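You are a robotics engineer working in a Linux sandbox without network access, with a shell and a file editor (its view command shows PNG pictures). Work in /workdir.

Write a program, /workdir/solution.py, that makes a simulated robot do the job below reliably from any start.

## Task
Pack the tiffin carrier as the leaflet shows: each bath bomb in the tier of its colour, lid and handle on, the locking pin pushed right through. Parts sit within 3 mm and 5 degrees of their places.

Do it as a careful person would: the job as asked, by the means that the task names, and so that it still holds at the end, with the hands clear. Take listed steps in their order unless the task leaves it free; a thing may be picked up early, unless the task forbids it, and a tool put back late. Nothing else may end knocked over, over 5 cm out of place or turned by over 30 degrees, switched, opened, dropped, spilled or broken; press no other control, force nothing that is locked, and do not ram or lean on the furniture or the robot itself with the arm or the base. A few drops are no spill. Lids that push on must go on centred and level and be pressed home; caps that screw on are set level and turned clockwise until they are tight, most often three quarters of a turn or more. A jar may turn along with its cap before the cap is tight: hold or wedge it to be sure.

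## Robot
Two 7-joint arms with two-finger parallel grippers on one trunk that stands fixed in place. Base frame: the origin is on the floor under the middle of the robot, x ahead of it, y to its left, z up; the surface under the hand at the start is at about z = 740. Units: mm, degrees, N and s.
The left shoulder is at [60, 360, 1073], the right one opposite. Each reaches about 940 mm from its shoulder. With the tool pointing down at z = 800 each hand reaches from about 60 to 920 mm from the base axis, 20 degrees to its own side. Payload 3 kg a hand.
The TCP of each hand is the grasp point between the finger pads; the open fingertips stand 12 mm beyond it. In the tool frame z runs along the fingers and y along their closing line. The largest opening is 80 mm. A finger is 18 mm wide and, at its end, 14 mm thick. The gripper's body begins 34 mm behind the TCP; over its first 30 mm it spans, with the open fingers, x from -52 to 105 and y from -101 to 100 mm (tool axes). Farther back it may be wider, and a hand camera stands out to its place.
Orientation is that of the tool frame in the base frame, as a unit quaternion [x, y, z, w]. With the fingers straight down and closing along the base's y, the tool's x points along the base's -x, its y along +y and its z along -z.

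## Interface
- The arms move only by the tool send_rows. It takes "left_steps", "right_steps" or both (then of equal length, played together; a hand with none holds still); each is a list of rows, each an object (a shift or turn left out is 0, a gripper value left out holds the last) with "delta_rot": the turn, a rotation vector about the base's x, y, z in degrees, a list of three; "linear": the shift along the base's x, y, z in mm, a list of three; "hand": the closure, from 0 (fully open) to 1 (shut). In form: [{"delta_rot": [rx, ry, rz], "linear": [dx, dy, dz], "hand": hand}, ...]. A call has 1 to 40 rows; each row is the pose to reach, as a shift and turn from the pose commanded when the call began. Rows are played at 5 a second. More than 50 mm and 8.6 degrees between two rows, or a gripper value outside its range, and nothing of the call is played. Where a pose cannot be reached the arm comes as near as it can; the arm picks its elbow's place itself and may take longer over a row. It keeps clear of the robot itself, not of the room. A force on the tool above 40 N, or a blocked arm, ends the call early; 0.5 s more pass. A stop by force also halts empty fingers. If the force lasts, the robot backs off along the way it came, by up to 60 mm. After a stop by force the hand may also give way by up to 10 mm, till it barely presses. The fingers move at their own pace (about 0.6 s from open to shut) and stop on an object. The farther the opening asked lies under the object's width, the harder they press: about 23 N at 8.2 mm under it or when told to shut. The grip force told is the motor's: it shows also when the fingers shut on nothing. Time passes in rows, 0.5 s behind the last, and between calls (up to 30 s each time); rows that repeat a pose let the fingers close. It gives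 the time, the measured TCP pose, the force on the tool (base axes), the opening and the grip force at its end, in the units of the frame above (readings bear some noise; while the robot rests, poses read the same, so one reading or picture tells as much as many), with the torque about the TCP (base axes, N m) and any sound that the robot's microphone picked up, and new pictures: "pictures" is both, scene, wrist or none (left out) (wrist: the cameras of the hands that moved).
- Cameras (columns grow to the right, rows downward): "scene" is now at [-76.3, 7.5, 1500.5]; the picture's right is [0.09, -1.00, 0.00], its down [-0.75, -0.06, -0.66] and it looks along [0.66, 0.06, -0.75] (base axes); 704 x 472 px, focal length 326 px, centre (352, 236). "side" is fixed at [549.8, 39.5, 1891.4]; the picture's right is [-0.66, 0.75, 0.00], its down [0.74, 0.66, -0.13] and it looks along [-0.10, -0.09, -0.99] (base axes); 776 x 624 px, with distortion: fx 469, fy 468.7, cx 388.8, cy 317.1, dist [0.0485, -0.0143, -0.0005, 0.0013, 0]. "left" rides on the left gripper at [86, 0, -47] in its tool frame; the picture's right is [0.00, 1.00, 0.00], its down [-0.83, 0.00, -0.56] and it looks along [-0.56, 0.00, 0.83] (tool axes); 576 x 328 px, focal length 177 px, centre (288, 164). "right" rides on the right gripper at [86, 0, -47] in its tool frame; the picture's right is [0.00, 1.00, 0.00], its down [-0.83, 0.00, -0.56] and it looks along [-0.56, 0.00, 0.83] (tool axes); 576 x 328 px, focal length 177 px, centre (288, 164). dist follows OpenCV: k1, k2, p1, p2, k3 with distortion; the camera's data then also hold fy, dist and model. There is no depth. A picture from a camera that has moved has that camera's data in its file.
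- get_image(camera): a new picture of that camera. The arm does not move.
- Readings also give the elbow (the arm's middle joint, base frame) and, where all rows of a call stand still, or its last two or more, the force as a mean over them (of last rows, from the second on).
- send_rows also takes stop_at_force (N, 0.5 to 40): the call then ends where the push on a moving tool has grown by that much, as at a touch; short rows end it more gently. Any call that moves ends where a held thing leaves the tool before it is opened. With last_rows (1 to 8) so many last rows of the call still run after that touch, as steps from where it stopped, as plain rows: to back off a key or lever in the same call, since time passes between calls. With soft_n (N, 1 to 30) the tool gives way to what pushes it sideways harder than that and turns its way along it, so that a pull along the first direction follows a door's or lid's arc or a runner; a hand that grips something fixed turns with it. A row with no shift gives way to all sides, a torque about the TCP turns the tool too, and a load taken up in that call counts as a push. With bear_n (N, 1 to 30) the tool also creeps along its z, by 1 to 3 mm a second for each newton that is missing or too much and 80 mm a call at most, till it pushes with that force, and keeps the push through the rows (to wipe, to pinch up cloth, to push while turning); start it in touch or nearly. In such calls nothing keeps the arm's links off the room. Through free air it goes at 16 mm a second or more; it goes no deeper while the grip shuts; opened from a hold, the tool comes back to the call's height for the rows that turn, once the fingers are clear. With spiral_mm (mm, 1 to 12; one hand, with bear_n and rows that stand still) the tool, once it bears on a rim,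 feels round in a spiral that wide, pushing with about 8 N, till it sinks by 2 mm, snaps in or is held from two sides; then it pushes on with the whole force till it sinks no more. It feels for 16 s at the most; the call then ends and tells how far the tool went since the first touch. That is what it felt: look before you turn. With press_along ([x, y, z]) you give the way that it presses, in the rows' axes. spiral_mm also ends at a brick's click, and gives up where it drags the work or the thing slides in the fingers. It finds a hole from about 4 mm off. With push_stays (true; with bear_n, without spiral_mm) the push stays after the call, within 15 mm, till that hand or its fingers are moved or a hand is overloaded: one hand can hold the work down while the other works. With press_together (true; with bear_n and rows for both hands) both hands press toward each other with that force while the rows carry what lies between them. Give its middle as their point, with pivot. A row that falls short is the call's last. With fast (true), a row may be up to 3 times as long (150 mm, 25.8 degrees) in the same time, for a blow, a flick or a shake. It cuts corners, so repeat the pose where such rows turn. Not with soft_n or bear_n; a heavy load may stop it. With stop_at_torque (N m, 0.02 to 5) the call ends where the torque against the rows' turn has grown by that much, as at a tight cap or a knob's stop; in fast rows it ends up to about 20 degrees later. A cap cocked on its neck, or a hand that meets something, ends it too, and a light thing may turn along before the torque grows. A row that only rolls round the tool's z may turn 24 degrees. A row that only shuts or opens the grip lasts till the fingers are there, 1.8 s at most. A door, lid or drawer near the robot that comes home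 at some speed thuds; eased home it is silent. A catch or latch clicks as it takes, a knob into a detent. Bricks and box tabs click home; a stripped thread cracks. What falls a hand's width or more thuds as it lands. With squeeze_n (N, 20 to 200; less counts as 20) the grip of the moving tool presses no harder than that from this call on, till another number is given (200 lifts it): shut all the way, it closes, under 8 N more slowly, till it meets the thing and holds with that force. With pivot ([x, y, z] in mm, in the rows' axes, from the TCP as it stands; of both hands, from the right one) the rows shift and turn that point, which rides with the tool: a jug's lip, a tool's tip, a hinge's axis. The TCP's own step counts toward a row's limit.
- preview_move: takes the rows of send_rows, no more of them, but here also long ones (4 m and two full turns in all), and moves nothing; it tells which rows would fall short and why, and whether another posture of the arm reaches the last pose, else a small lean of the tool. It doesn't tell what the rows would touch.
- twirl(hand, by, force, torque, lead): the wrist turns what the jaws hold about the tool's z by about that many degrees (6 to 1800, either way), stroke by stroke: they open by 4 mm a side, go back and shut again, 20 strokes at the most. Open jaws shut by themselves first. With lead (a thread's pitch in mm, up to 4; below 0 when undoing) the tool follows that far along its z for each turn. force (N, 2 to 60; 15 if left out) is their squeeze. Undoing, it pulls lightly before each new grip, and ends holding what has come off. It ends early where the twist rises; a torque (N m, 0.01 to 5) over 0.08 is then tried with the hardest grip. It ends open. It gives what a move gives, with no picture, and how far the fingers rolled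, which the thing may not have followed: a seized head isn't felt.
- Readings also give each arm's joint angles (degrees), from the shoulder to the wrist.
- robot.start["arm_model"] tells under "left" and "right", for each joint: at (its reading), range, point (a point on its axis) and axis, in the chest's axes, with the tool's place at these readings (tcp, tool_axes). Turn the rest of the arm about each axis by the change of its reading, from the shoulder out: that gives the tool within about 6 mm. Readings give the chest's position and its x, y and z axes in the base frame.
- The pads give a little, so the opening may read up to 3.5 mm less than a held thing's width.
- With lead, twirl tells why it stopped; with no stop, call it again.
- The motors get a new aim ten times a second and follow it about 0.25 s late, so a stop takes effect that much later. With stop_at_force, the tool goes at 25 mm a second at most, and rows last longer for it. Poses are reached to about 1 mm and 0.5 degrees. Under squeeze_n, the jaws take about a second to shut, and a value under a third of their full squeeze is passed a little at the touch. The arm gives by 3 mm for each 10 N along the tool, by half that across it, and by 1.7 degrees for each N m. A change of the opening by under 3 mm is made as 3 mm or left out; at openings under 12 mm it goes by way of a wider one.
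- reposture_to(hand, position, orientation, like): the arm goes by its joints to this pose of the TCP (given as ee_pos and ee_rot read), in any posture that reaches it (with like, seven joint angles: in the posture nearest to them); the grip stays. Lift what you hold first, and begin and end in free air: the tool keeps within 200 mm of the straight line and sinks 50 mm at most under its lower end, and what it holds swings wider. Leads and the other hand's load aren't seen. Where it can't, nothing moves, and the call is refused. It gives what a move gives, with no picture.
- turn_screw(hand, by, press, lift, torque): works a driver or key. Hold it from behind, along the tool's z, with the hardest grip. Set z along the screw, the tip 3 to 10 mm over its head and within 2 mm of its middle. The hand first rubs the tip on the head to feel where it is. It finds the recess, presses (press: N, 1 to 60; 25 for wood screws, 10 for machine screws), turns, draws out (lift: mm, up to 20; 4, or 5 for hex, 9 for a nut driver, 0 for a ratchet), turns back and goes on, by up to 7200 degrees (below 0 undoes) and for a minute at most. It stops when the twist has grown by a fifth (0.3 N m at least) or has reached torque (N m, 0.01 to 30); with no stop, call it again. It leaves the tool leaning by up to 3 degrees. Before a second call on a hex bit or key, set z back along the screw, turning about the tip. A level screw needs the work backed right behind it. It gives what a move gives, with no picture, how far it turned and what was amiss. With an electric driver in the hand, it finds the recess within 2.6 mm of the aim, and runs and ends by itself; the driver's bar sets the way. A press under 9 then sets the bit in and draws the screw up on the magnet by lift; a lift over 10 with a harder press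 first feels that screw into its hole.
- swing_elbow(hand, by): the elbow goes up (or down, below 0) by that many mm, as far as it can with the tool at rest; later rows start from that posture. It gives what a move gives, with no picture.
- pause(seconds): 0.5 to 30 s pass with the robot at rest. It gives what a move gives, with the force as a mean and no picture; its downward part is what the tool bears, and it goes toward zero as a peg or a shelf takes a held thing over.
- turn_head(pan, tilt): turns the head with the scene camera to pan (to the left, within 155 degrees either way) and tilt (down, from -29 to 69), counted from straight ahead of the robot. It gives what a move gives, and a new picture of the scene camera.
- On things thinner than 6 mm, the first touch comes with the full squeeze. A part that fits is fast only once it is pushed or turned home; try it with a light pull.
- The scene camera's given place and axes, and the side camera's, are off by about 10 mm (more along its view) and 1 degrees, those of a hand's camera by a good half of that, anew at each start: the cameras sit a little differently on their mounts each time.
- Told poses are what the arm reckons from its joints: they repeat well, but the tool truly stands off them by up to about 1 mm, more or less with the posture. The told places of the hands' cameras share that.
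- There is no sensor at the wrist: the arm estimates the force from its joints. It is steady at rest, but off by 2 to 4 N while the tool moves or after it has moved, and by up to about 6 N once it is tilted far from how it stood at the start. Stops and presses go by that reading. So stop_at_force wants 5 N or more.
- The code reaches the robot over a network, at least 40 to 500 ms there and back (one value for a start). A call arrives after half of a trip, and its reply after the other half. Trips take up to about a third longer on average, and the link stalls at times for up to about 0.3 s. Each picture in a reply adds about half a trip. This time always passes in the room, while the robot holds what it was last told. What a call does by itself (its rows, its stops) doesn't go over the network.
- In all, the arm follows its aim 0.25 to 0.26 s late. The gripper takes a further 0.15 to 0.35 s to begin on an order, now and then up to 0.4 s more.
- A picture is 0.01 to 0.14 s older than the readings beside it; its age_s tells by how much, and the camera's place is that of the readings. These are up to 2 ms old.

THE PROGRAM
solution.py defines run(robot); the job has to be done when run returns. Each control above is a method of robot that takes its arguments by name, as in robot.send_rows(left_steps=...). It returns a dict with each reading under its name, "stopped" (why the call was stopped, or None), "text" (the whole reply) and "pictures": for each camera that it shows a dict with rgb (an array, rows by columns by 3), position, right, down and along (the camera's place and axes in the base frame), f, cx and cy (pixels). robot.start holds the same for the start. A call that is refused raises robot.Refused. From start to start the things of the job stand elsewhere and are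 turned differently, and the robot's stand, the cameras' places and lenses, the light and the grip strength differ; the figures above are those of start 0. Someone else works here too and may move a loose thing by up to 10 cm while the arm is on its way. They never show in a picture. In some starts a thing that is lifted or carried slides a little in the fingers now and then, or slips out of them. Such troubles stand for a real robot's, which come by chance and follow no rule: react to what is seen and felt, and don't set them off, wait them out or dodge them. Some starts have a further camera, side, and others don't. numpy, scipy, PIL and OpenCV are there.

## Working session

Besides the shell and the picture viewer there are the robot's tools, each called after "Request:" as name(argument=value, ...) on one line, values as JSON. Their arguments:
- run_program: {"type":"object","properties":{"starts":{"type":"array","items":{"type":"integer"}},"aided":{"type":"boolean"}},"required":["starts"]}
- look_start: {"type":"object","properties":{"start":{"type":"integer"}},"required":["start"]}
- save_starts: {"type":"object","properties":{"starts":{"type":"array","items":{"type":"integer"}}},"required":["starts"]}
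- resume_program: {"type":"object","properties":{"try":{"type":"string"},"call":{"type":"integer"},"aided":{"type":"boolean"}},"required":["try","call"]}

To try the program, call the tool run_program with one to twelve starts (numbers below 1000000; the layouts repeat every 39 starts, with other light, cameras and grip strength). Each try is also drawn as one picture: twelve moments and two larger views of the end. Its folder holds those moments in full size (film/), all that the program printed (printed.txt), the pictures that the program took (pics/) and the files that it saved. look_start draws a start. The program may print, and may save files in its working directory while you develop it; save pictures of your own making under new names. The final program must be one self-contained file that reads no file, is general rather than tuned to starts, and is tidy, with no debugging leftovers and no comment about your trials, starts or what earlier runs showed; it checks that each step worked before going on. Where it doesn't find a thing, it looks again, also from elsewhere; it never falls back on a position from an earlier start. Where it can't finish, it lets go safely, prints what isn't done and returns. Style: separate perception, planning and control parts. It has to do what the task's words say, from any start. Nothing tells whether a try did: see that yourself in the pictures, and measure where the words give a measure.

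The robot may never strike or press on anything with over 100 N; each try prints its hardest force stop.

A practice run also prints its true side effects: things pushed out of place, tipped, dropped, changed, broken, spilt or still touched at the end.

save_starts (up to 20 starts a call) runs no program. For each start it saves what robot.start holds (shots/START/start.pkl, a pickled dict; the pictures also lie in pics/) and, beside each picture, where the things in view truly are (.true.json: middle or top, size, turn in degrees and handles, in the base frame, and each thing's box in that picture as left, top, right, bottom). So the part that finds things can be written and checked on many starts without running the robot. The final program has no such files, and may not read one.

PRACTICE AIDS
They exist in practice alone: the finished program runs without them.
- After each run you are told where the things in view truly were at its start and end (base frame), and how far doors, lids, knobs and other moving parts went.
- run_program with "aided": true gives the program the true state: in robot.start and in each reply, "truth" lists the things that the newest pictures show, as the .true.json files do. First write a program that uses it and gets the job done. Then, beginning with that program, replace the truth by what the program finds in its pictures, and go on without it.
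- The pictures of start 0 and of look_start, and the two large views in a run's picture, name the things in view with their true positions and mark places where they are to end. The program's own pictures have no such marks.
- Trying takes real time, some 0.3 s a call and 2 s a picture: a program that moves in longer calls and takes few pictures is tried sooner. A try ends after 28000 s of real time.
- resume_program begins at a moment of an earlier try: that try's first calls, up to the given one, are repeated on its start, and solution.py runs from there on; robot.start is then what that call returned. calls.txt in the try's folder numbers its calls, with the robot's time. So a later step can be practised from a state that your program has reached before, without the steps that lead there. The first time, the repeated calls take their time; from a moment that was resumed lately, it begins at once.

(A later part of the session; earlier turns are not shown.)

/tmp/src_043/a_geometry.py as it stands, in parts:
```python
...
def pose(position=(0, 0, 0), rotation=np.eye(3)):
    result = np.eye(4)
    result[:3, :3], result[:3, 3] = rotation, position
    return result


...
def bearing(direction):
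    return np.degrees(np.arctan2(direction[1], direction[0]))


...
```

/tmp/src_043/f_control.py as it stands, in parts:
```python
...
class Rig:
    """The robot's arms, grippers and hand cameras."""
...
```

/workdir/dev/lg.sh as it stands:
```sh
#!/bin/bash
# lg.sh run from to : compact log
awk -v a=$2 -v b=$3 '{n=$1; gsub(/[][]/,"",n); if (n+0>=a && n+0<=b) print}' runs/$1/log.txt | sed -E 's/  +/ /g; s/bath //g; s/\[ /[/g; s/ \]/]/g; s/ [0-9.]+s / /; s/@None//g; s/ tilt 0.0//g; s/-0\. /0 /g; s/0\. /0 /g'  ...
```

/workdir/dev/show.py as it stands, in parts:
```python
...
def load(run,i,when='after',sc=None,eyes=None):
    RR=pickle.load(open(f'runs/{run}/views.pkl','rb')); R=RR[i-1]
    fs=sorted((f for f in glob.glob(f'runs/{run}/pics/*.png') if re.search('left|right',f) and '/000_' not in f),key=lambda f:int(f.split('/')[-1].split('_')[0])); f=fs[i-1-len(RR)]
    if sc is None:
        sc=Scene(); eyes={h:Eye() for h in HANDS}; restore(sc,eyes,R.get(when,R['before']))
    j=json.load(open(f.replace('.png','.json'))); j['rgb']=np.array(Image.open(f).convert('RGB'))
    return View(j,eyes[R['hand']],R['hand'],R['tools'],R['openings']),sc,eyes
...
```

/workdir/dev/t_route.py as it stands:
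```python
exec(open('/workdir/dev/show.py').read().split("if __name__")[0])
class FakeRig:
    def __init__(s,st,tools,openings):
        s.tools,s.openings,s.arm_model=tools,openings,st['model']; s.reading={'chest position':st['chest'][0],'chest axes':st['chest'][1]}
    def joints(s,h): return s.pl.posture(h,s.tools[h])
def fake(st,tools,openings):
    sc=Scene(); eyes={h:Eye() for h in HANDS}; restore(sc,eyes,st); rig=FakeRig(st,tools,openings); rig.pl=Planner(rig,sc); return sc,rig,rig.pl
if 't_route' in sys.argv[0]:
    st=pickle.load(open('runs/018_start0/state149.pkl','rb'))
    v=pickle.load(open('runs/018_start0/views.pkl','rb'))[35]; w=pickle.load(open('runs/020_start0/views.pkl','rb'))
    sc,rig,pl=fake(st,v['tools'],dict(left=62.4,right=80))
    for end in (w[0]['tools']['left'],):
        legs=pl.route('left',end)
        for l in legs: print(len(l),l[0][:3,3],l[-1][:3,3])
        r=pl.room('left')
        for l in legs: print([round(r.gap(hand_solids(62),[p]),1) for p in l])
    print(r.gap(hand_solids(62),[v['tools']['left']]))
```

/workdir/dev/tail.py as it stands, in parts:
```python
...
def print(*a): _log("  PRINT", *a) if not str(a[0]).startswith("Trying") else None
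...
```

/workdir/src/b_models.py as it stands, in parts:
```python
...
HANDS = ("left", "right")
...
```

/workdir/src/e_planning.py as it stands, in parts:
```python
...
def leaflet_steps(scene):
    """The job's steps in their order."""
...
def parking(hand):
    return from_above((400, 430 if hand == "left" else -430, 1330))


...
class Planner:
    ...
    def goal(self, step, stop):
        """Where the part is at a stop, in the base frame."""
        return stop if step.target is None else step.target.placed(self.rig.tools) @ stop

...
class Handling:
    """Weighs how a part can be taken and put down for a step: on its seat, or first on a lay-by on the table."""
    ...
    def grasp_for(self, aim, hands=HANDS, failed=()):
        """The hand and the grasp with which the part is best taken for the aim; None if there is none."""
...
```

Request:
run_program(starts=[180,181,182,183,184,185,186,187,188,189], aided=true)

```text
start 180: the program ran to its end; ended at 937 s after 521 calls; force stops 0; side effects: none; picture: runs/064_start180/film.png
truly, at the start (base frame, mm): tiffin frame middle [365.0, 9.0, 834.0], turned 123.0 degrees; green tier middle [604.0, 394.0, 759.0], turned 99.0 degrees; green bath bomb middle [388.0, -102.0, 751.0], turned -91.0 degrees; yellow tier middle [373.0, 180.0, 759.0], turned 175.0 degrees; yellow bath bomb middle [328.0, -253.0, 751.0], turned 155.0 degrees; pink tier middle [570.0, 112.0, 759.0], turned 157.0 degrees; pink bath bomb middle [273.0, -101.0, 751.0], turned -175.0 degrees; blue tier middle [379.0, 361.0, 759.0], turned -38.0 degrees; blue bath bomb middle [575.0, -50.0, 751.0], turned 77.0 degrees; tiffin lid middle [463.0, -261.0, 755.0], turned -169.0 degrees; tiffin handle middle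 [644.0, -260.0, 753.0], turned -78.0 degrees; locking pin middle [555.0, -171.0, 763.0], turned -101.0 degrees; leaflet middle [806.0, 76.0, 873.0], turned -93.0 degrees; handle rest middle [579.0, -172.0, 752.0], turned -101.0 degrees
truly, at the end (base frame, mm): tiffin frame middle [365.0, 9.0, 834.0], turned 123.0 degrees; green tier middle [366.0, 9.0, 765.0], turned 123.0 degrees; green bath bomb middle [368.0, 8.0, 764.0], turned 149.0 degrees; yellow tier middle [365.0, 9.0, 799.0], turned 123.0 degrees; yellow bath bomb middle [365.0, 9.0, 798.0], turned -46.0 degrees; pink tier middle [365.0, 9.0, 833.0], turned 122.0 degrees; pink bath bomb middle [365.0, 8.0, 832.0], turned -178.0 degrees; blue tier middle [365.0, 9.0, 867.0], turned -57.0 degrees; blue bath bomb middle [365.0, 9.0, 866.0], turned 1.0 degrees; tiffin lid middle [365.0, 9.0, 895.0], turned -174.0 degrees; tiffin handle middle [366.0, 10.0, 942.0], turned 123.0 degrees; locking pin middle [367.0, 7.0, 916.0], turned -57.0 degrees
calls 521 pics 157 undone [] troubles ["164:yellow bomb isn't where it was", '322:blue bomb stayed in fingers'] moves ['164:yellow bath bomb:52']

start 181: the program ran to its end; ended at 718 s after 438 calls; force stops 0; side effects: none; picture: runs/064_start181/film.png
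truly, at the start (base frame, mm): tiffin frame middle [437.0, 168.0, 834.0], turned 0.0 degrees; green tier middle [609.0, 526.0, 759.0], turned 173.0 degrees; green bath bomb middle [327.0, 151.0, 751.0], turned 15.0 degrees; yellow tier middle [424.0, 314.0, 759.0], turned -64.0 degrees; yellow bath bomb middle [400.0, -131.0, 751.0], turned -36.0 degrees; pink tier middle [621.0, 218.0, 759.0], turned 134.0 degrees; pink bath bomb middle [348.0, 2.0, 751.0], turned -30.0 degrees; blue tier middle [409.0, 503.0, 759.0], turned 119.0 degrees; blue bath bomb middle [459.0, 52.0, 751.0], turned 107.0 degrees; tiffin lid middle [551.0, -142.0, 755.0], turned -104.0 degrees; tiffin handle middle [615.0, 26.0, 786.0], turned -104.0 degrees; locking pin middle [573.0, 33.0, 763.0], turned -104.0 degrees; handle rest middle [596.0, 31.0, 752.0], turned -104.0 degrees
truly, at the end (base frame, mm): tiffin frame middle [438.0, 168.0, 834.0], turned 1.0 degrees; green tier middle [438.0, 169.0, 765.0], turned 1.0 degrees; green bath bomb middle [437.0, 170.0, 764.0], turned -157.0 degrees; yellow tier middle [438.0, 169.0, 799.0], turned 1.0 degrees; yellow bath bomb middle [438.0, 169.0, 798.0], turned -21.0 degrees; pink tier middle [438.0, 169.0, 833.0], turned -179.0 degrees; pink bath bomb middle [438.0, 169.0, 832.0], turned -22.0 degrees; blue tier middle [438.0, 168.0, 867.0], turned -178.0 degrees; blue bath bomb middle [439.0, 167.0, 866.0], turned 157.0 degrees; tiffin lid middle [438.0, 169.0, 895.0], turned -99.0 degrees; tiffin handle middle [437.0, 169.0, 942.0], turned -179.0 degrees; locking pin middle [441.0, 168.0, 916.0], turned 1.0 degrees
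calls 438 pics 129 undone [] troubles ['100:green bomb stayed in fingers'] moves []

start 182: the program ran to its end; ended at 902 s after 469 calls; force stops 0; side effects: none; picture: runs/064_start182/film.png
truly, at the start (base frame, mm): tiffin frame middle [530.0, 200.0, 834.0], turned 168.0 degrees; green tier middle [652.0, 448.0, 759.0], turned -43.0 degrees; green bath bomb middle [456.0, 90.0, 751.0], turned -144.0 degrees; yellow tier middle [500.0, 327.0, 759.0], turned -7.0 degrees; yellow bath bomb middle [562.0, -33.0, 751.0], turned 48.0 degrees; pink tier middle [708.0, 296.0, 759.0], turned -32.0 degrees; pink bath bomb middle [421.0, -97.0, 751.0], turned -31.0 degrees; blue tier middle [458.0, 487.0, 759.0], turned -83.0 degrees; blue bath bomb middle [575.0, 76.0, 751.0], turned 113.0 degrees; tiffin lid middle [557.0, -237.0, 755.0], turned -64.0 degrees; tiffin handle middle [700.0, 112.0, 786.0], turned -111.0 degrees; locking pin middle [658.0, 124.0, 763.0], turned -111.0 degrees; handle rest middle [681.0, 119.0, 752.0], turned -111.0 degrees; leaflet middle [900.0, 112.0, 873.0], turned -93.0 degrees
truly, at the end (base frame, mm): tiffin frame middle [530.0, 201.0, 834.0], turned 169.0 degrees; green tier middle [530.0, 201.0, 765.0], turned -11.0 degrees; green bath bomb middle [531.0, 200.0, 764.0], turned -107.0 degrees; yellow tier middle [530.0, 201.0, 799.0], turned -11.0 degrees; yellow bath bomb middle [531.0, 200.0, 798.0], turned 61.0 degrees; pink tier middle [530.0, 201.0, 833.0], turned -11.0 degrees; pink bath bomb middle [531.0, 202.0, 832.0], turned -45.0 degrees; blue tier middle [530.0, 201.0, 867.0], turned -11.0 degrees; blue bath bomb middle [530.0, 201.0, 866.0], turned -168.0 degrees; tiffin lid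 middle [531.0, 201.0, 895.0], turned -69.0 degrees; tiffin handle middle [530.0, 201.0, 942.0], turned -11.0 degrees; locking pin middle [533.0, 200.0, 916.0], turned -11.0 degrees
calls 469 pics 148 undone [] troubles ["266:pink tier isn't over its place", '357:lid has left fingers'] moves []

start 183: the program ran to its end; ended at 1065 s after 518 calls; force stops 0; side effects: none; picture: runs/064_start183/film.png
truly, at the start (base frame, mm): tiffin frame middle [457.0, 74.0, 834.0], turned -8.0 degrees; green tier middle [589.0, 430.0, 759.0], turned 123.0 degrees; green bath bomb middle [289.0, 108.0, 751.0], turned -124.0 degrees; yellow tier middle [354.0, 249.0, 759.0], turned -61.0 degrees; yellow bath bomb middle [298.0, -200.0, 751.0], turned 132.0 degrees; pink tier middle [533.0, 246.0, 759.0], turned -64.0 degrees; pink bath bomb middle [270.0, -56.0, 751.0], turned 163.0 degrees; blue tier middle [350.0, 400.0, 759.0], turned 24.0 degrees; blue bath bomb middle [451.0, -64.0, 751.0], turned -77.0 degrees; tiffin lid middle [496.0, -244.0, 755.0], turned -94.0 degrees; tiffin handle middle [584.0, -77.0, 782.0], turned 95.0 degrees; locking pin middle [549.0, -48.0, 763.0], turned -93.0 degrees; handle rest middle [572.0, -45.0, 752.0], turned -93.0 degrees; leaflet middle [767.0, 5.0, 873.0], turned -82.0 degrees
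truly, at the end (base frame, mm): tiffin frame middle [456.0, 74.0, 834.0], turned -8.0 degrees; green tier middle [456.0, 74.0, 765.0], turned -8.0 degrees; green bath bomb middle [457.0, 73.0, 764.0], turned 105.0 degrees; yellow tier middle [456.0, 74.0, 799.0], turned -8.0 degrees; yellow bath bomb middle [455.0, 73.0, 798.0], turned 114.0 degrees; pink tier middle [456.0, 74.0, 833.0], turned -8.0 degrees; pink bath bomb middle [457.0, 76.0, 832.0], turned -149.0 degrees; blue tier middle [455.0, 75.0, 867.0], turned -8.0 degrees; blue bath bomb middle [456.0, 74.0, 866.0], turned -96.0 degrees; tiffin lid middle [455.0, 76.0, 895.0], turned -91.0 degrees; tiffin handle middle [455.0, 75.0, 942.0], turned 173.0 degrees; locking pin middle [459.0, 74.0, 916.0], turned -7.0 degrees
calls 518 pics 148 undone [] troubles ["66:green bomb isn't where it was", '87:hand met something on its way to green bomb', '98:hand met something on its way to green bomb', '109:hand met something on its way to green bomb', '161:green bomb stayed in fingers'] moves ['47:green bath bomb:70']

start 184: the program ran to its end; ended at 754 s after 435 calls; force stops 0; side effects: none; picture: runs/064_start184/film.png
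truly, at the start (base frame, mm): tiffin frame middle [307.0, 119.0, 834.0], turned -34.0 degrees; green tier middle [738.0, 416.0, 759.0], turned 17.0 degrees; green bath bomb middle [351.0, 7.0, 751.0], turned -93.0 degrees; yellow tier middle [362.0, 265.0, 759.0], turned -101.0 degrees; yellow bath bomb middle [385.0, -186.0, 751.0], turned -44.0 degrees; pink tier middle [523.0, 183.0, 759.0], turned 71.0 degrees; pink bath bomb middle [312.0, -82.0, 751.0], turned -145.0 degrees; blue tier middle [510.0, 355.0, 759.0], turned -54.0 degrees; blue bath bomb middle [420.0, 126.0, 751.0], turned -81.0 degrees; tiffin lid middle [506.0, -222.0, 755.0], turned -67.0 degrees; tiffin handle middle [592.0, -61.0, 782.0], turned -37.0 degrees; locking pin middle [542.0, 23.0, 763.0], turned -112.0 degrees; handle rest middle [564.0, 18.0, 752.0], turned -112.0 degrees; leaflet middle [795.0, 87.0, 873.0], turned -96.0 degrees
truly, at the end (base frame, mm): tiffin frame middle [308.0, 119.0, 834.0], turned -33.0 degrees; green tier middle [308.0, 119.0, 765.0], turned -33.0 degrees; green bath bomb middle [308.0, 120.0, 764.0], turned -104.0 degrees; yellow tier middle [308.0, 119.0, 799.0], turned -33.0 degrees; yellow bath bomb middle [309.0, 119.0, 798.0], turned -30.0 degrees; pink tier middle [309.0, 119.0, 833.0], turned 147.0 degrees; pink bath bomb middle [307.0, 119.0, 832.0], turned -77.0 degrees; blue tier middle [309.0, 119.0, 867.0], turned -33.0 degrees; blue bath bomb middle [310.0, 118.0, 866.0], turned -120.0 degrees; tiffin lid middle [309.0, 119.0, 895.0], turned -14.0 degrees; tiffin handle middle [308.0, 120.0, 942.0], turned -33.0 degrees; locking pin middle [311.0, 118.0, 916.0], turned -33.0 degrees
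calls 435 pics 134 undone [] troubles ['222:pink bomb stayed in fingers'] moves []

start 185: the program ran to its end; ended at 590 s after 355 calls; force stops 0; side effects: none; picture: runs/064_start185/film.png
truly, at the start (base frame, mm): tiffin frame middle [497.0, 125.0, 834.0], turned -102.0 degrees; green tier middle [624.0, 465.0, 759.0], turned -53.0 degrees; green bath bomb middle [376.0, 88.0, 751.0], turned 78.0 degrees; yellow tier middle [418.0, 340.0, 759.0], turned 55.0 degrees; yellow bath bomb middle [451.0, -199.0, 751.0], turned 9.0 degrees; pink tier middle [649.0, 285.0, 759.0], turned 49.0 degrees; pink bath bomb middle [464.0, -112.0, 751.0], turned -141.0 degrees; blue tier middle [419.0, 504.0, 759.0], turned 41.0 degrees; blue bath bomb middle [414.0, -11.0, 751.0], turned 148.0 degrees; tiffin lid middle [586.0, -210.0, 755.0], turned -118.0 degrees; tiffin handle middle [631.0, 122.0, 778.0], turned 147.0 degrees; locking pin middle [633.0, -62.0, 763.0], turned -92.0 degrees; handle rest middle [656.0, -59.0, 752.0], turned -92.0 degrees; leaflet middle [858.0, 36.0, 873.0], turned -87.0 degrees
truly, at the end (base frame, mm): tiffin frame middle [497.0, 125.0, 834.0], turned -102.0 degrees; green tier middle [497.0, 125.0, 765.0], turned -102.0 degrees; green bath bomb middle [497.0, 125.0, 764.0], turned 28.0 degrees; yellow tier middle [497.0, 125.0, 799.0], turned -102.0 degrees; yellow bath bomb middle [497.0, 125.0, 798.0], turned -121.0 degrees; pink tier middle [497.0, 125.0, 833.0], turned 78.0 degrees; pink bath bomb middle [496.0, 124.0, 832.0], turned 110.0 degrees; blue tier middle [497.0, 126.0, 867.0], turned 78.0 degrees; blue bath bomb middle [497.0, 126.0, 866.0], turned -169.0 degrees; tiffin lid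 middle [497.0, 125.0, 895.0], turned -111.0 degrees; tiffin handle middle [497.0, 126.0, 942.0], turned 78.0 degrees; locking pin middle [497.0, 122.0, 916.0], turned -102.0 degrees
calls 355 pics 120 undone [] troubles [] moves []

start 186: the program ran to its end; ended at 606 s after 388 calls; force stops 0; side effects: none; picture: runs/064_start186/film.png
truly, at the start (base frame, mm): tiffin frame middle [643.0, 31.0, 834.0], turned -85.0 degrees; green tier middle [745.0, 474.0, 759.0], turned 113.0 degrees; green bath bomb middle [525.0, 115.0, 751.0], turned 83.0 degrees; yellow tier middle [527.0, 252.0, 759.0], turned -91.0 degrees; yellow bath bomb middle [465.0, -143.0, 751.0], turned -88.0 degrees; pink tier middle [778.0, 236.0, 759.0], turned -77.0 degrees; pink bath bomb middle [624.0, -145.0, 751.0], turned -12.0 degrees; blue tier middle [596.0, 418.0, 759.0], turned 134.0 degrees; blue bath bomb middle [521.0, -36.0, 751.0], turned 1.0 degrees; tiffin lid middle [637.0, -264.0, 755.0], turned -67.0 degrees; tiffin handle middle [834.0, 61.0, 778.0], turned -35.0 degrees; locking pin middle [751.0, -74.0, 763.0], turned -100.0 degrees
truly, at the end (base frame, mm): tiffin frame middle [644.0, 31.0, 834.0], turned -85.0 degrees; green tier middle [644.0, 31.0, 765.0], turned 95.0 degrees; green bath bomb middle [645.0, 31.0, 764.0], turned 64.0 degrees; yellow tier middle [644.0, 32.0, 799.0], turned -84.0 degrees; yellow bath bomb middle [643.0, 32.0, 798.0], turned -58.0 degrees; pink tier middle [644.0, 31.0, 833.0], turned -84.0 degrees; pink bath bomb middle [644.0, 31.0, 832.0], turned -11.0 degrees; blue tier middle [643.0, 31.0, 867.0], turned 96.0 degrees; blue bath bomb middle [642.0, 30.0, 866.0], turned -37.0 degrees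; tiffin lid middle [643.0, 30.0, 895.0], turned -44.0 degrees; tiffin handle middle [644.0, 31.0, 942.0], turned -84.0 degrees; locking pin middle [645.0, 28.0, 916.0], turned -84.0 degrees
calls 388 pics 126 undone [] troubles [] moves []

start 187: the program ran to its end; ended at 828 s after 452 calls; force stops 0; side effects: none; picture: runs/064_start187/film.png
truly, at the start (base frame, mm): tiffin frame middle [530.0, 120.0, 834.0], turned -90.0 degrees; green tier middle [679.0, 395.0, 759.0], turned -133.0 degrees; green bath bomb middle [391.0, 27.0, 751.0], turned 40.0 degrees; yellow tier middle [518.0, 258.0, 759.0], turned -63.0 degrees; yellow bath bomb middle [375.0, -159.0, 751.0], turned -39.0 degrees; pink tier middle [702.0, 192.0, 759.0], turned 40.0 degrees; pink bath bomb middle [550.0, -98.0, 751.0], turned -12.0 degrees; blue tier middle [433.0, 479.0, 759.0], turned 81.0 degrees; blue bath bomb middle [497.0, 5.0, 751.0], turned -113.0 degrees; tiffin lid middle [524.0, -208.0, 755.0], turned -157.0 degrees; tiffin handle middle [748.0, -125.0, 778.0], turned -172.0 degrees; locking pin middle [643.0, -5.0, 763.0], turned -99.0 degrees; handle rest middle [666.0, -5.0, 752.0], turned -99.0 degrees
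truly, at the end (base frame, mm): tiffin frame middle [530.0, 120.0, 834.0], turned -90.0 degrees; green tier middle [530.0, 120.0, 765.0], turned -90.0 degrees; green bath bomb middle [530.0, 120.0, 764.0], turned 119.0 degrees; yellow tier middle [530.0, 120.0, 799.0], turned -90.0 degrees; yellow bath bomb middle [530.0, 120.0, 798.0], turned -71.0 degrees; pink tier middle [531.0, 120.0, 833.0], turned 90.0 degrees; pink bath bomb middle [530.0, 120.0, 832.0], turned 35.0 degrees; blue tier middle [530.0, 120.0, 867.0], turned 91.0 degrees; blue bath bomb middle [530.0, 120.0, 866.0], turned -53.0 degrees; tiffin lid middle [531.0, 121.0, 895.0], turned -155.0 degrees; tiffin handle middle [530.0, 121.0, 942.0], turned -90.0 degrees; locking pin middle [531.0, 117.0, 916.0], turned -90.0 degrees
calls 452 pics 140 undone [] troubles ['174:pink bomb has left fingers', '326:lid has left fingers'] moves []

start 188: the program ran to its end; ended at 863 s after 450 calls; force stops 0; side effects: none; picture: runs/064_start188/film.png
truly, at the start (base frame, mm): tiffin frame middle [311.0, 85.0, 834.0], turned 51.0 degrees; green tier middle [649.0, 393.0, 759.0], turned -104.0 degrees; green bath bomb middle [341.0, -41.0, 751.0], turned -122.0 degrees; yellow tier middle [353.0, 276.0, 759.0], turned -150.0 degrees; yellow bath bomb middle [339.0, -234.0, 751.0], turned -6.0 degrees; pink tier middle [541.0, 154.0, 759.0], turned -43.0 degrees; pink bath bomb middle [444.0, -158.0, 751.0], turned -20.0 degrees; blue tier middle [507.0, 466.0, 759.0], turned -57.0 degrees; blue bath bomb middle [434.0, 4.0, 751.0], turned -24.0 degrees; tiffin lid middle [438.0, -298.0, 755.0], turned -108.0 degrees; tiffin handle middle [585.0, -46.0, 786.0], turned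 -73.0 degrees; locking pin middle [545.0, -62.0, 763.0], turned -73.0 degrees; leaflet middle [759.0, 39.0, 873.0], turned -96.0 degrees; handle rest middle [566.0, -52.0, 752.0], turned -73.0 degrees
truly, at the end (base frame, mm): tiffin frame middle [312.0, 83.0, 834.0], turned 52.0 degrees; green tier middle [312.0, 84.0, 765.0], turned -127.0 degrees; green bath bomb middle [311.0, 82.0, 764.0], turned -141.0 degrees; yellow tier middle [312.0, 84.0, 799.0], turned -127.0 degrees; yellow bath bomb middle [313.0, 84.0, 798.0], turned 38.0 degrees; pink tier middle [313.0, 83.0, 833.0], turned -127.0 degrees; pink bath bomb middle [312.0, 84.0, 832.0], turned -130.0 degrees; blue tier middle [312.0, 84.0, 867.0], turned -127.0 degrees; blue bath bomb middle [311.0, 84.0, 866.0], turned -91.0 degrees; tiffin lid middle [312.0, 85.0, 895.0], turned -55.0 degrees; tiffin handle middle [313.0, 84.0, 942.0], turned -128.0 degrees; locking pin middle [310.0, 81.0, 916.0], turned -128.0 degrees
calls 450 pics 137 undone [] troubles ["410:frame isn't where it was"] moves []

start 189: the program ran to its end; ended at 670 s after 389 calls; force stops 0; side effects: none; picture: runs/064_start189/film.png
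truly, at the start (base frame, mm): tiffin frame middle [572.0, -19.0, 834.0], turned -9.0 degrees; green tier middle [558.0, 322.0, 759.0], turned -10.0 degrees; green bath bomb middle [421.0, -89.0, 751.0], turned -45.0 degrees; yellow tier middle [334.0, 114.0, 759.0], turned 158.0 degrees; yellow bath bomb middle [285.0, -302.0, 751.0], turned -25.0 degrees; pink tier middle [618.0, 124.0, 759.0], turned 178.0 degrees; pink bath bomb middle [308.0, -97.0, 751.0], turned -90.0 degrees; blue tier middle [378.0, 311.0, 759.0], turned -57.0 degrees; blue bath bomb middle [416.0, -187.0, 751.0], turned -28.0 degrees; tiffin lid middle [425.0, -308.0, 755.0], turned 99.0 degrees; tiffin handle middle [577.0, -223.0, 786.0], turned -91.0 degrees; locking pin middle [533.0, -226.0, 763.0], turned -91.0 degrees; leaflet middle [804.0, -10.0, 873.0], turned -90.0 degrees; handle rest middle [557.0, -223.0, 752.0], turned -91.0 degrees
truly, at the end (base frame, mm): tiffin frame middle [572.0, -19.0, 834.0], turned -9.0 degrees; green tier middle [572.0, -19.0, 765.0], turned 171.0 degrees; green bath bomb middle [572.0, -19.0, 764.0], turned 137.0 degrees; yellow tier middle [572.0, -19.0, 799.0], turned 171.0 degrees; yellow bath bomb middle [571.0, -20.0, 798.0], turned -19.0 degrees; pink tier middle [573.0, -19.0, 833.0], turned 171.0 degrees; pink bath bomb middle [573.0, -19.0, 832.0], turned -105.0 degrees; blue tier middle [572.0, -18.0, 867.0], turned -9.0 degrees; blue bath bomb middle [572.0, -18.0, 866.0], turned 47.0 degrees; tiffin lid middle [572.0, -18.0, 895.0], turned 122.0 degrees; tiffin handle middle [573.0, -19.0, 942.0], turned -9.0 degrees; locking pin middle [570.0, -19.0, 916.0], turned 171.0 degrees
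calls 389 pics 128 undone [] troubles [] moves []
```

```bash
cd /workdir && F='slide True\|cpu\|elbow\|left \[\|reposture\|route\|align\|SOUND\|track\|ADVANCE'; dev/lg.sh 064_start183 44 185 "$F" 170 | head -70; echo; dev/lg.sh 064_start188 395 425 "$F" 170 | head -30
```

```text
[46] go right [294. 123. 817.] [0.7 0.1] [48 25 15 129 -13 27 4] dq 16.0
[47] TRUEMOVE green bomb [289. 108. 751. -124. 0.] -> [285. 178. 751. -125. 0.] tool [294.2 123.8 816.2]
[50] go right [400 -430 1330.] [0.6 0.3] [13 -35 -15 112 -9 102 -2] dq 24.0
[61] survey [3.7 -8.6 -3. 0 0.4 0.3] [-0.8 -2.1 7. 0 0.3 -0.3] 
[62] grip left 62 -> 61.9 0.1
[66] FIND [21] green bomb 0.9156626506024096 ERR [-0.3 0.3 -0.7]
[66] LOSE green bomb {'name': 'green bomb', 'centre': [285.0, 178.0, 751.0], 'size': [49.0, 49.0, 22.0], 'yaw': -125.0, 'tilt': 0, 'foot_top_z': [740.0, 762.0]}
[66] TROUBLE the green bomb isn't where it was
[79] in_tier 22 yellow tier False [284.7 178.3] ERR [-0.3 0.3 -0.7]
[79] in_tier 23 yellow tier False [284.7 178.3] ERR [-0.3 0.3 -0.7]
[79] in_tier 22 pink tier False [284.7 178.3] ERR [-0.3 0.3 -0.7]
[79] in_tier 23 pink tier False [284.7 178.3] ERR [-0.3 0.3 -0.7]
[79] FIND [22, 23] green bomb 0.9193548387096774 ERR [0.2 -0.1 -0.8]
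[80] grip left 62 -> 61.9 0.1
[85] pic [24] green bomb [284.7 177.9 740.] yaw 42.3 sup 0.93/64 ERR [-0.3 -0.1 -0.8]
[86] slide False miss [-0.5 -0.3 -18.6 0.2 0 -0.1] F [-0.9 -2.7 0.7]
[87] TROUBLE the hand met something on its way to the green bomb
[88] grip left 62 -> 61.9 0.0
[96] pic [25] green bomb [284.9 178.7 740.] yaw 42.1 sup 0.93/64 ERR [-0.1 0.7 -0.8]
[97] slide False miss [0 0.4 -18.8 0.1 0.1 -0.] F [-1.2 -0.1 1.6]
[98] TROUBLE the hand met something on its way to the green bomb
[99] grip left 62 -> 61.9 0.0
[107] pic [26] green bomb [284.8 177.8 740.] yaw 42.1 sup 0.91/64 ERR [-0.2 -0.2 -0.8]
[108] slide False miss [0.3 -1. -18.8 0.2 0 -0.2] F [0.4 -1.1 -0.5]
[109] TROUBLE the hand met something on its way to the green bomb
[110] grip right 62 -> 61.9 0.1
[116] go right [285. 178. 816.] [0.2 0.4] [70 29 -3 120 2 31 -157] dq 3.0
[117] pic [27] green bomb [285.5 178.1 740.] yaw 41.9 sup 0.85/69 ERR [0.5 0.1 -0.8]
[119] pic [27, 28] green bomb [285.6 178.1 740.] yaw 40.9 sup 0.86/149 ERR [0.6 0.1 -0.8]
[121] grip right 0 -> 47.6 33.6
[123] pic [29] green bomb@right slip [0.1 0 -0.6 -0.5 0.4 0.] sup 0.80/66 ERR [0.7 0.6 -0.8]
[129] go right [360 0 795.] [0.2 0.3] [60 20 -8 142 12 18 -159] dq 11.0
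[130] pic [30] green bomb@right slip [-0.3 0 -0.5 0.7 -0.7 -0.] sup 0.81/68 ERR [0.2 0.1 -0.9] T1
[132] pic [31] green bomb@right slip [0 -0.5 -0.7 -0.8 0.5 0.] sup 0.76/65 ERR [0.1 0.7 -0.1] T1
[133] grip right 50.7 -> 50.7 0.1
[135] pic [32] green bomb [359.3 0.2 740.] yaw 20.8 sup 0.86/69 ERR [0.3 0.2 -0.8]
[136] grip left 62 -> 61.9 0.0
[139] go right [400 -430 1330.] [0.5 0.1] [7 -34 -11 112 -6 102 -4] dq 18.0
[143] pic [33] green bomb [358.4 0.2 740.] yaw 20.9 sup 0.90/64 ERR [-0.6 0.2 -0.8]
[145] pic [33, 34] green bomb [358. 0.4 740.] yaw 20.2 sup 0.90/136 ERR [-1. 0.4 -0.8]
[147] grip left 0 -> 47.9 34.1
[149] pic [35] green bomb@left slip [0 -0.5 -0.2 0.2 -0.8 0.1] sup 0.83/60 ERR [-0.5 -1. -0.8]
[155] pic [36] green tier [588.5 430.3 740.] yaw 122.8 sup 0.85/119 ERR [-0.5 0.3 0.] -0.2
[157] at [-0.7 -0.2 13.2] ERR [-0.6 0.2 0.] -0.3
[158] grip left 51.0 -> 51.3 0.0
[160] grip left 40 -> 47.3 32.8
[161] grip left 0 -> 47.3 33.0
[161] TROUBLE the green bomb stayed in the fingers
[165] pic [38] green tier [588.3 429.6 740.] yaw 122.7 sup 0.88/115 ERR [-0.7 0.6 0.] -0.3
[167] at [0.2 -0.7 13.6] ERR [-0.7 0.4 0.] -0.4
[168] grip left 50.4 -> 50.3 0.1
[170] grip left 40 -> 40.5 0.0
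[172] in_tier 40 green tier True [1. -0.5] ERR [-1. 0.7 -0.8]
[173] grip left 16 -> 16.3 0.0
[175] pic [41] green tier [588. 428.9 740.] yaw 122.6 sup 0.89/135 ERR [-1. -0.1 0.] -0.4
[175] in_tier 41 green tier True [1. -0.5] ERR [-1.2 0 -0.8]
[177] pic [41, 42] green tier [588. 429.2 740.] yaw 122.6 sup 0.90/275 ERR [-1. 0.2 0.] -0.4
[179] grip left 0 -> 3.1 34.2
[181] pic [43] green tier@left slip [-0.6 -0.4 0.6 0 0 -0.6] sup 0.85/145 ERR [-0.5 0.1 -0.4] 0.4

[395] grip left 0 -> 13.8 32.3
[397] pic [119] locking pin@left slip [-0.1 0.7 0.9 0.2 0 -0.4] sup 0.93/127 ERR [0.2 0.7 -0.6] 0.4
[402] FIND [120] frame 0.0 ERR [0.2 1.2 -0.2] 1.0
[402] pic [120] frame [312.2 84.2 740.] yaw 53.0 sup 0.41/29 ERR [0.2 1.2 -0.2] 1.0
[402] pic [120] locking pin@left slip [0.2 -0.4 0.5 0.1 0 -0.] sup 0.77/132 ERR [-0.3 1.1 -0.3] -0.5 T46
[402] at [-189.7 -0.4 177.1] ERR [0.2 1.2 -0.2] 1.0 locking pin@left slip [0.2 -0.4 0.5 0.1 0 -0.] ERR [-0.3 1.1 -0.3] -0.5 T46
[404] pic [121] frame [312. 84.2 740.] yaw 52.6 sup 0.50/33 ERR [0 1.2 -0.2] 0.6
[404] pic [121] locking pin@left slip [0.5 -0.4 0.7 0.1 0 -0.] sup 0.79/131 ERR [-0.2 0.2 -0.4] -0.1 T46
[404] at [-189.4 -2.2 176.6] ERR [0 1.2 -0.2] 0.6 locking pin@left slip [0.5 -0.4 0.7 0.1 0 -0.] ERR [-0.2 0.2 -0.4] -0.1 T46
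[406] pic [122] frame [313. 83.5 740.] yaw 51.5 sup 0.47/29 ERR [1. 0.5 -0.2] -0.5
[406] pic [122] locking pin@left slip [0.3 -0.5 0.6 0.1 0 -0.1] sup 0.78/130 ERR [0.4 0.6 0.5] -0.6 T46
[406] at [-190.6 -2.1 176.4] ERR [1. 0.5 -0.2] -0.5 locking pin@left slip [0.3 -0.5 0.6 0.1 0 -0.1] ERR [0.4 0.6 0.5] -0.6 T46
[408] FIND [123] frame 0.0 ERR [0.9 0.4 -0.2] -1.5
[408] pic [123] frame [312.9 83.4 740.] yaw 50.5 sup 0.43/30 ERR [0.9 0.4 -0.2] -1.5
[408] pic [123] locking pin@left slip [0.3 -0.4 0.6 0.1 0 -0.1] sup 0.82/131 ERR [0.4 0.7 0.3] -0.4 T46
[408] at [-190.1 -3.3 176.3] ERR [0.9 0.4 -0.2] -1.5 locking pin@left slip [0.3 -0.4 0.6 0.1 0 -0.1] ERR [0.4 0.7 0.3] -0.4 T46
[410] FIND [124] frame 0.0 ERR [0.9 0.4 -0.2] -1.5
[410] LOSE frame {'name': 'tiffin frame', 'centre': [312.0, 83.0, 834.0], 'size': [99.0, 88.0, 188.0], 'yaw': 52.0, 'tilt': 0, 'foot_top_z': [740.0, 928.0]}
[410] TROUBLE the frame isn't where it was
[421] FIND [125, 126] frame 0.6971428571428572 ERR [0.8 0.4 -0.1] 1.0
[423] FIND [125, 126, 127] frame 0.6905710491367862 ERR [0.5 0.8 -0.1] 0.7
```

```bash
cd /workdir && F='slide True\|cpu\|elbow\|left \[\|reposture\|align\|SOUND\|track'; dev/lg.sh 064_start188 397 401 "$F" 170 | head -30;  dev/lg.sh 064_start188 423 460 "$F" 150 | grep -v " pic" | head -30; grep -h "stayed" runs/0{43,47,52,64}_*/log.txt | wc -l; ls -d runs/0{43,47,52,64}_* | wc -l
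```

```text
[397] pic [119] locking pin@left slip [-0.1 0.7 0.9 0.2 0 -0.4] sup 0.93/127 ERR [0.2 0.7 -0.6] 0.4
[423] FIND [125, 126, 127] frame 0.6905710491367862 ERR [0.5 0.8 -0.1] 0.7
[428] at [-190.5 -1.9 175.9] ERR [-0.1 1.2 -0.2] 0.2 locking pin@left slip [0.4 -0.5 0.9 0.1 0 -0.1] ERR [-0.2 1.2 -0.2] -0.3 T46
[430] at [-190.7 -1.1 176.6] ERR [0.3 0.9 -0.2] -0.4 locking pin@left slip [0.2 -0.3 0.7 0.2 0 -0.2] ERR [-0.8 0.4 -0.2] 0.3 T45
[432] at [-189.9 0.8 175.2] ERR [0.4 0.8 -0.2] -0.0 locking pin@left slip [0.4 -0.1 0.9 0.2 0 -0.4] ERR [-0.1 0.7 0.3] 0.4 T46
[434] at [-190.3 0.3 176.2] ERR [0 0.8 -0.2] 0.1 locking pin@left slip [0.4 0 0.8 0.2 0 -0.4] ERR [-0.4 1.1 -0.2] -0.1 T45
[436] at [-175.5 0.7 176.9] ERR [0 1.1 -0.2] 0.2 locking pin@left slip [0.6 -0.1 0.9 0 0 -0.] ERR [-0.2 1.1 -0.3] -0.3 T45
[438] at [-158.3 1.8 177.1] ERR [-0.1 1. -0.2] 0.6 locking pin@left slip [0.4 -0.1 0.8 0.1 0 -0.2] ERR [0.2 0.6 -0.1] -0.2 T45
[440] at [-127.7 1.1 176.9] ERR [0.3 0.9 -0.2] 0.2 locking pin@left slip [0.2 -0.3 0.6 0.1 0 -0.1] ERR [0.1 0.9 -0.2] -0.3 T45
[442] at [-92.9 1. 176.5] ERR [0.3 0.9 -0.2] 0.3 locking pin@left slip [0.2 -0.1 0.6 0.1 0 -0.1] ERR [-0.3 1.1 -0.6] -0.3 T45
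[444] at [-53.4 0.7 175.9] ERR [0.3 1.5 -0.2] 1.1 locking pin@left slip [0.3 1.1 0.8 0.3 0 -0.7] ERR [0.2 0.7 -0.7] 0.2 T45
[445] grip left 23.8 -> 23.7 0.1
11
40
```

```bash
cd /workdir && dev/lg.sh 064_start188 397 402 "xxx" 170 | head -30; dev/lg.sh 064_start188 423 428 "xxx" 170 | head -30;  python dev/show.py 064_start188 120 128 sc=1.4 cols=2
```

```text
[397] pic [119] locking pin@left slip [-0.1 0.7 0.9 0.2 0 -0.4] sup 0.93/127 ERR [0.2 0.7 -0.6] 0.4
[397] cpu 5s
[397] ADVANCE locking pin left []
[397] route left [564. -122. 800.] [564. -122. 820.] [192. -80 919.] [1, 19] 0s
[400] elbow left 32 [16.5 4.2] [52 40 18 94 -4 84 -48]
[401] go left [192. -80 919.] [0.3 0.1] [51 28 22 106 -2 95 -60] dq 21.0
[401] align [-190.3 0 176.2]
[402] FIND [120] frame 0.0 ERR [0.2 1.2 -0.2] 1.0
[402] pic [120] frame [312.2 84.2 740.] yaw 53.0 sup 0.41/29 ERR [0.2 1.2 -0.2] 1.0
[402] pic [120] locking pin@left slip [0.2 -0.4 0.5 0.1 0 -0.] sup 0.77/132 ERR [-0.3 1.1 -0.3] -0.5 T46
[402] at [-189.7 -0.4 177.1] ERR [0.2 1.2 -0.2] 1.0 locking pin@left slip [0.2 -0.4 0.5 0.1 0 -0.] ERR [-0.3 1.1 -0.3] -0.5 T46
[423] FIND [125, 126, 127] frame 0.6905710491367862 ERR [0.5 0.8 -0.1] 0.7
[423] cpu 6s
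[423] ADVANCE locking pin left []
[423] route left [321. 131. 1012.] [321. 131. 1032.] [191. -80 1008.] [191. -80 918.] [1, 11, 3] 0s
[427] go left [191. -80 918.] [0.6 0.3] [67 26 5 106 4 96 -65] dq 4.0
[427] align [-190.3 0 176.2]
[428] pic [128] frame [311.9 84.2 740.] yaw 52.2 sup 0.52/26 ERR [-0.1 1.2 -0.2] 0.2
[428] pic [128] locking pin@left slip [0.4 -0.5 0.9 0.1 0 -0.1] sup 0.77/129 ERR [-0.2 1.2 -0.2] -0.3 T46
[428] at [-190.5 -1.9 175.9] ERR [-0.1 1.2 -0.2] 0.2 locking pin@left slip [0.4 -0.5 0.9 0.1 0 -0.1] ERR [-0.2 1.2 -0.2] -0.3 T46
```

View /workdir/dev/m0.png

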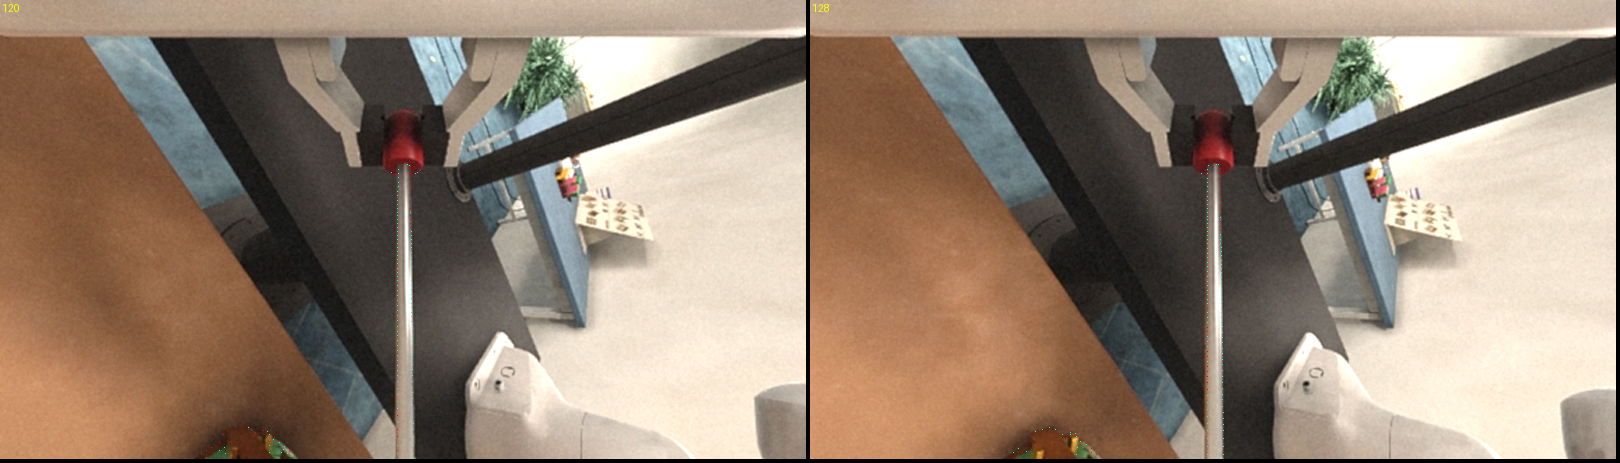

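```bash
cd /workdir && cat > dev/t_end.py <<'E'
exec(open('/workdir/dev/t_route.py').read().split("if 't_route'")[0]); FakeRig.miss=Rig.miss
import pickle, sys, time
seen=set()
for d in sorted(sum((glob.glob(f'runs/{r}_start*') for r in sys.argv[1:]),[]),reverse=True):
    n=int(d.split('start')[1])%39
    if n in seen: continue
    L=[l for l in open(d+'/log.txt') if 'ADVANCE locking pin None []' in l]
    if not L: continue
    seen.add(n)
    st=pickle.load(open(f"{d}/state{L[0].split(']')[0][1:]}.pkl",'rb'))
    sc,rig,pl=fake(st,{h:parking(h) for h in HANDS},dict(left=44,right=44))
    step=leaflet_steps(sc)[-1]; part=step.part
    H=Handling(pl,step,part); out=[]
    for k in (0,1):
        aim=step._replace(ways=step.ways[7*k:7*k+7]); p=pl.goal(aim,aim.ways[0][0])[:2,3]
        if k==0 and min(p[0], pl.goal(step,step.ways[7][0])[0,3])>290: break
        costs=[]
        for h in HANDS:
            r=H.rooms[h]; b=r.best; got=[]
            r.best=lambda o,b=b,got=got: (got.append(b(o)),got[-1])[1]
            H.grasp_for(aim,(h,)); r.best=b; costs.append(round(float(got[0][1]),1))
        out.append((p.round().tolist(),costs))
    if out: print(n,d,sc.frame.pose[:2,3].round(),round(bearing(sc.frame.pose[:,0])),out,flush=True)
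print(len(seen))
E
timeout 560 python dev/t_end.py 064 052 047 043 061
```

```text
32 runs/064_start188 [313.  84.] 53 [([198.0, -68.0], [12.7, 20.2]), ([428.0, 236.0], [13.0, 14.1])]
28 runs/064_start184 [309. 118.] 147 [([470.0, 16.0], [2.3, inf]), ([149.0, 220.0], [inf, inf])]
27 runs/064_start183 [456.  75.] -8 [([268.0, 101.0], [6.9, 4.8]), ([644.0, 48.0], [6.9, 4.3])]
25 runs/064_start181 [438. 169.] 1 [([248.0, 165.0], [8.8, 8.6]), ([628.0, 173.0], [2.7, inf])]
24 runs/064_start180 [365.   9.] 123 [([467.0, -151.0], [inf, 4.2]), ([262.0, 169.0], [inf, 7.5])]
36 runs/052_start153 [352. -31.] 34 [([194.0, -138.0], [inf, 22.5]), ([510.0, 75.0], [inf, 4.5])]
30
```

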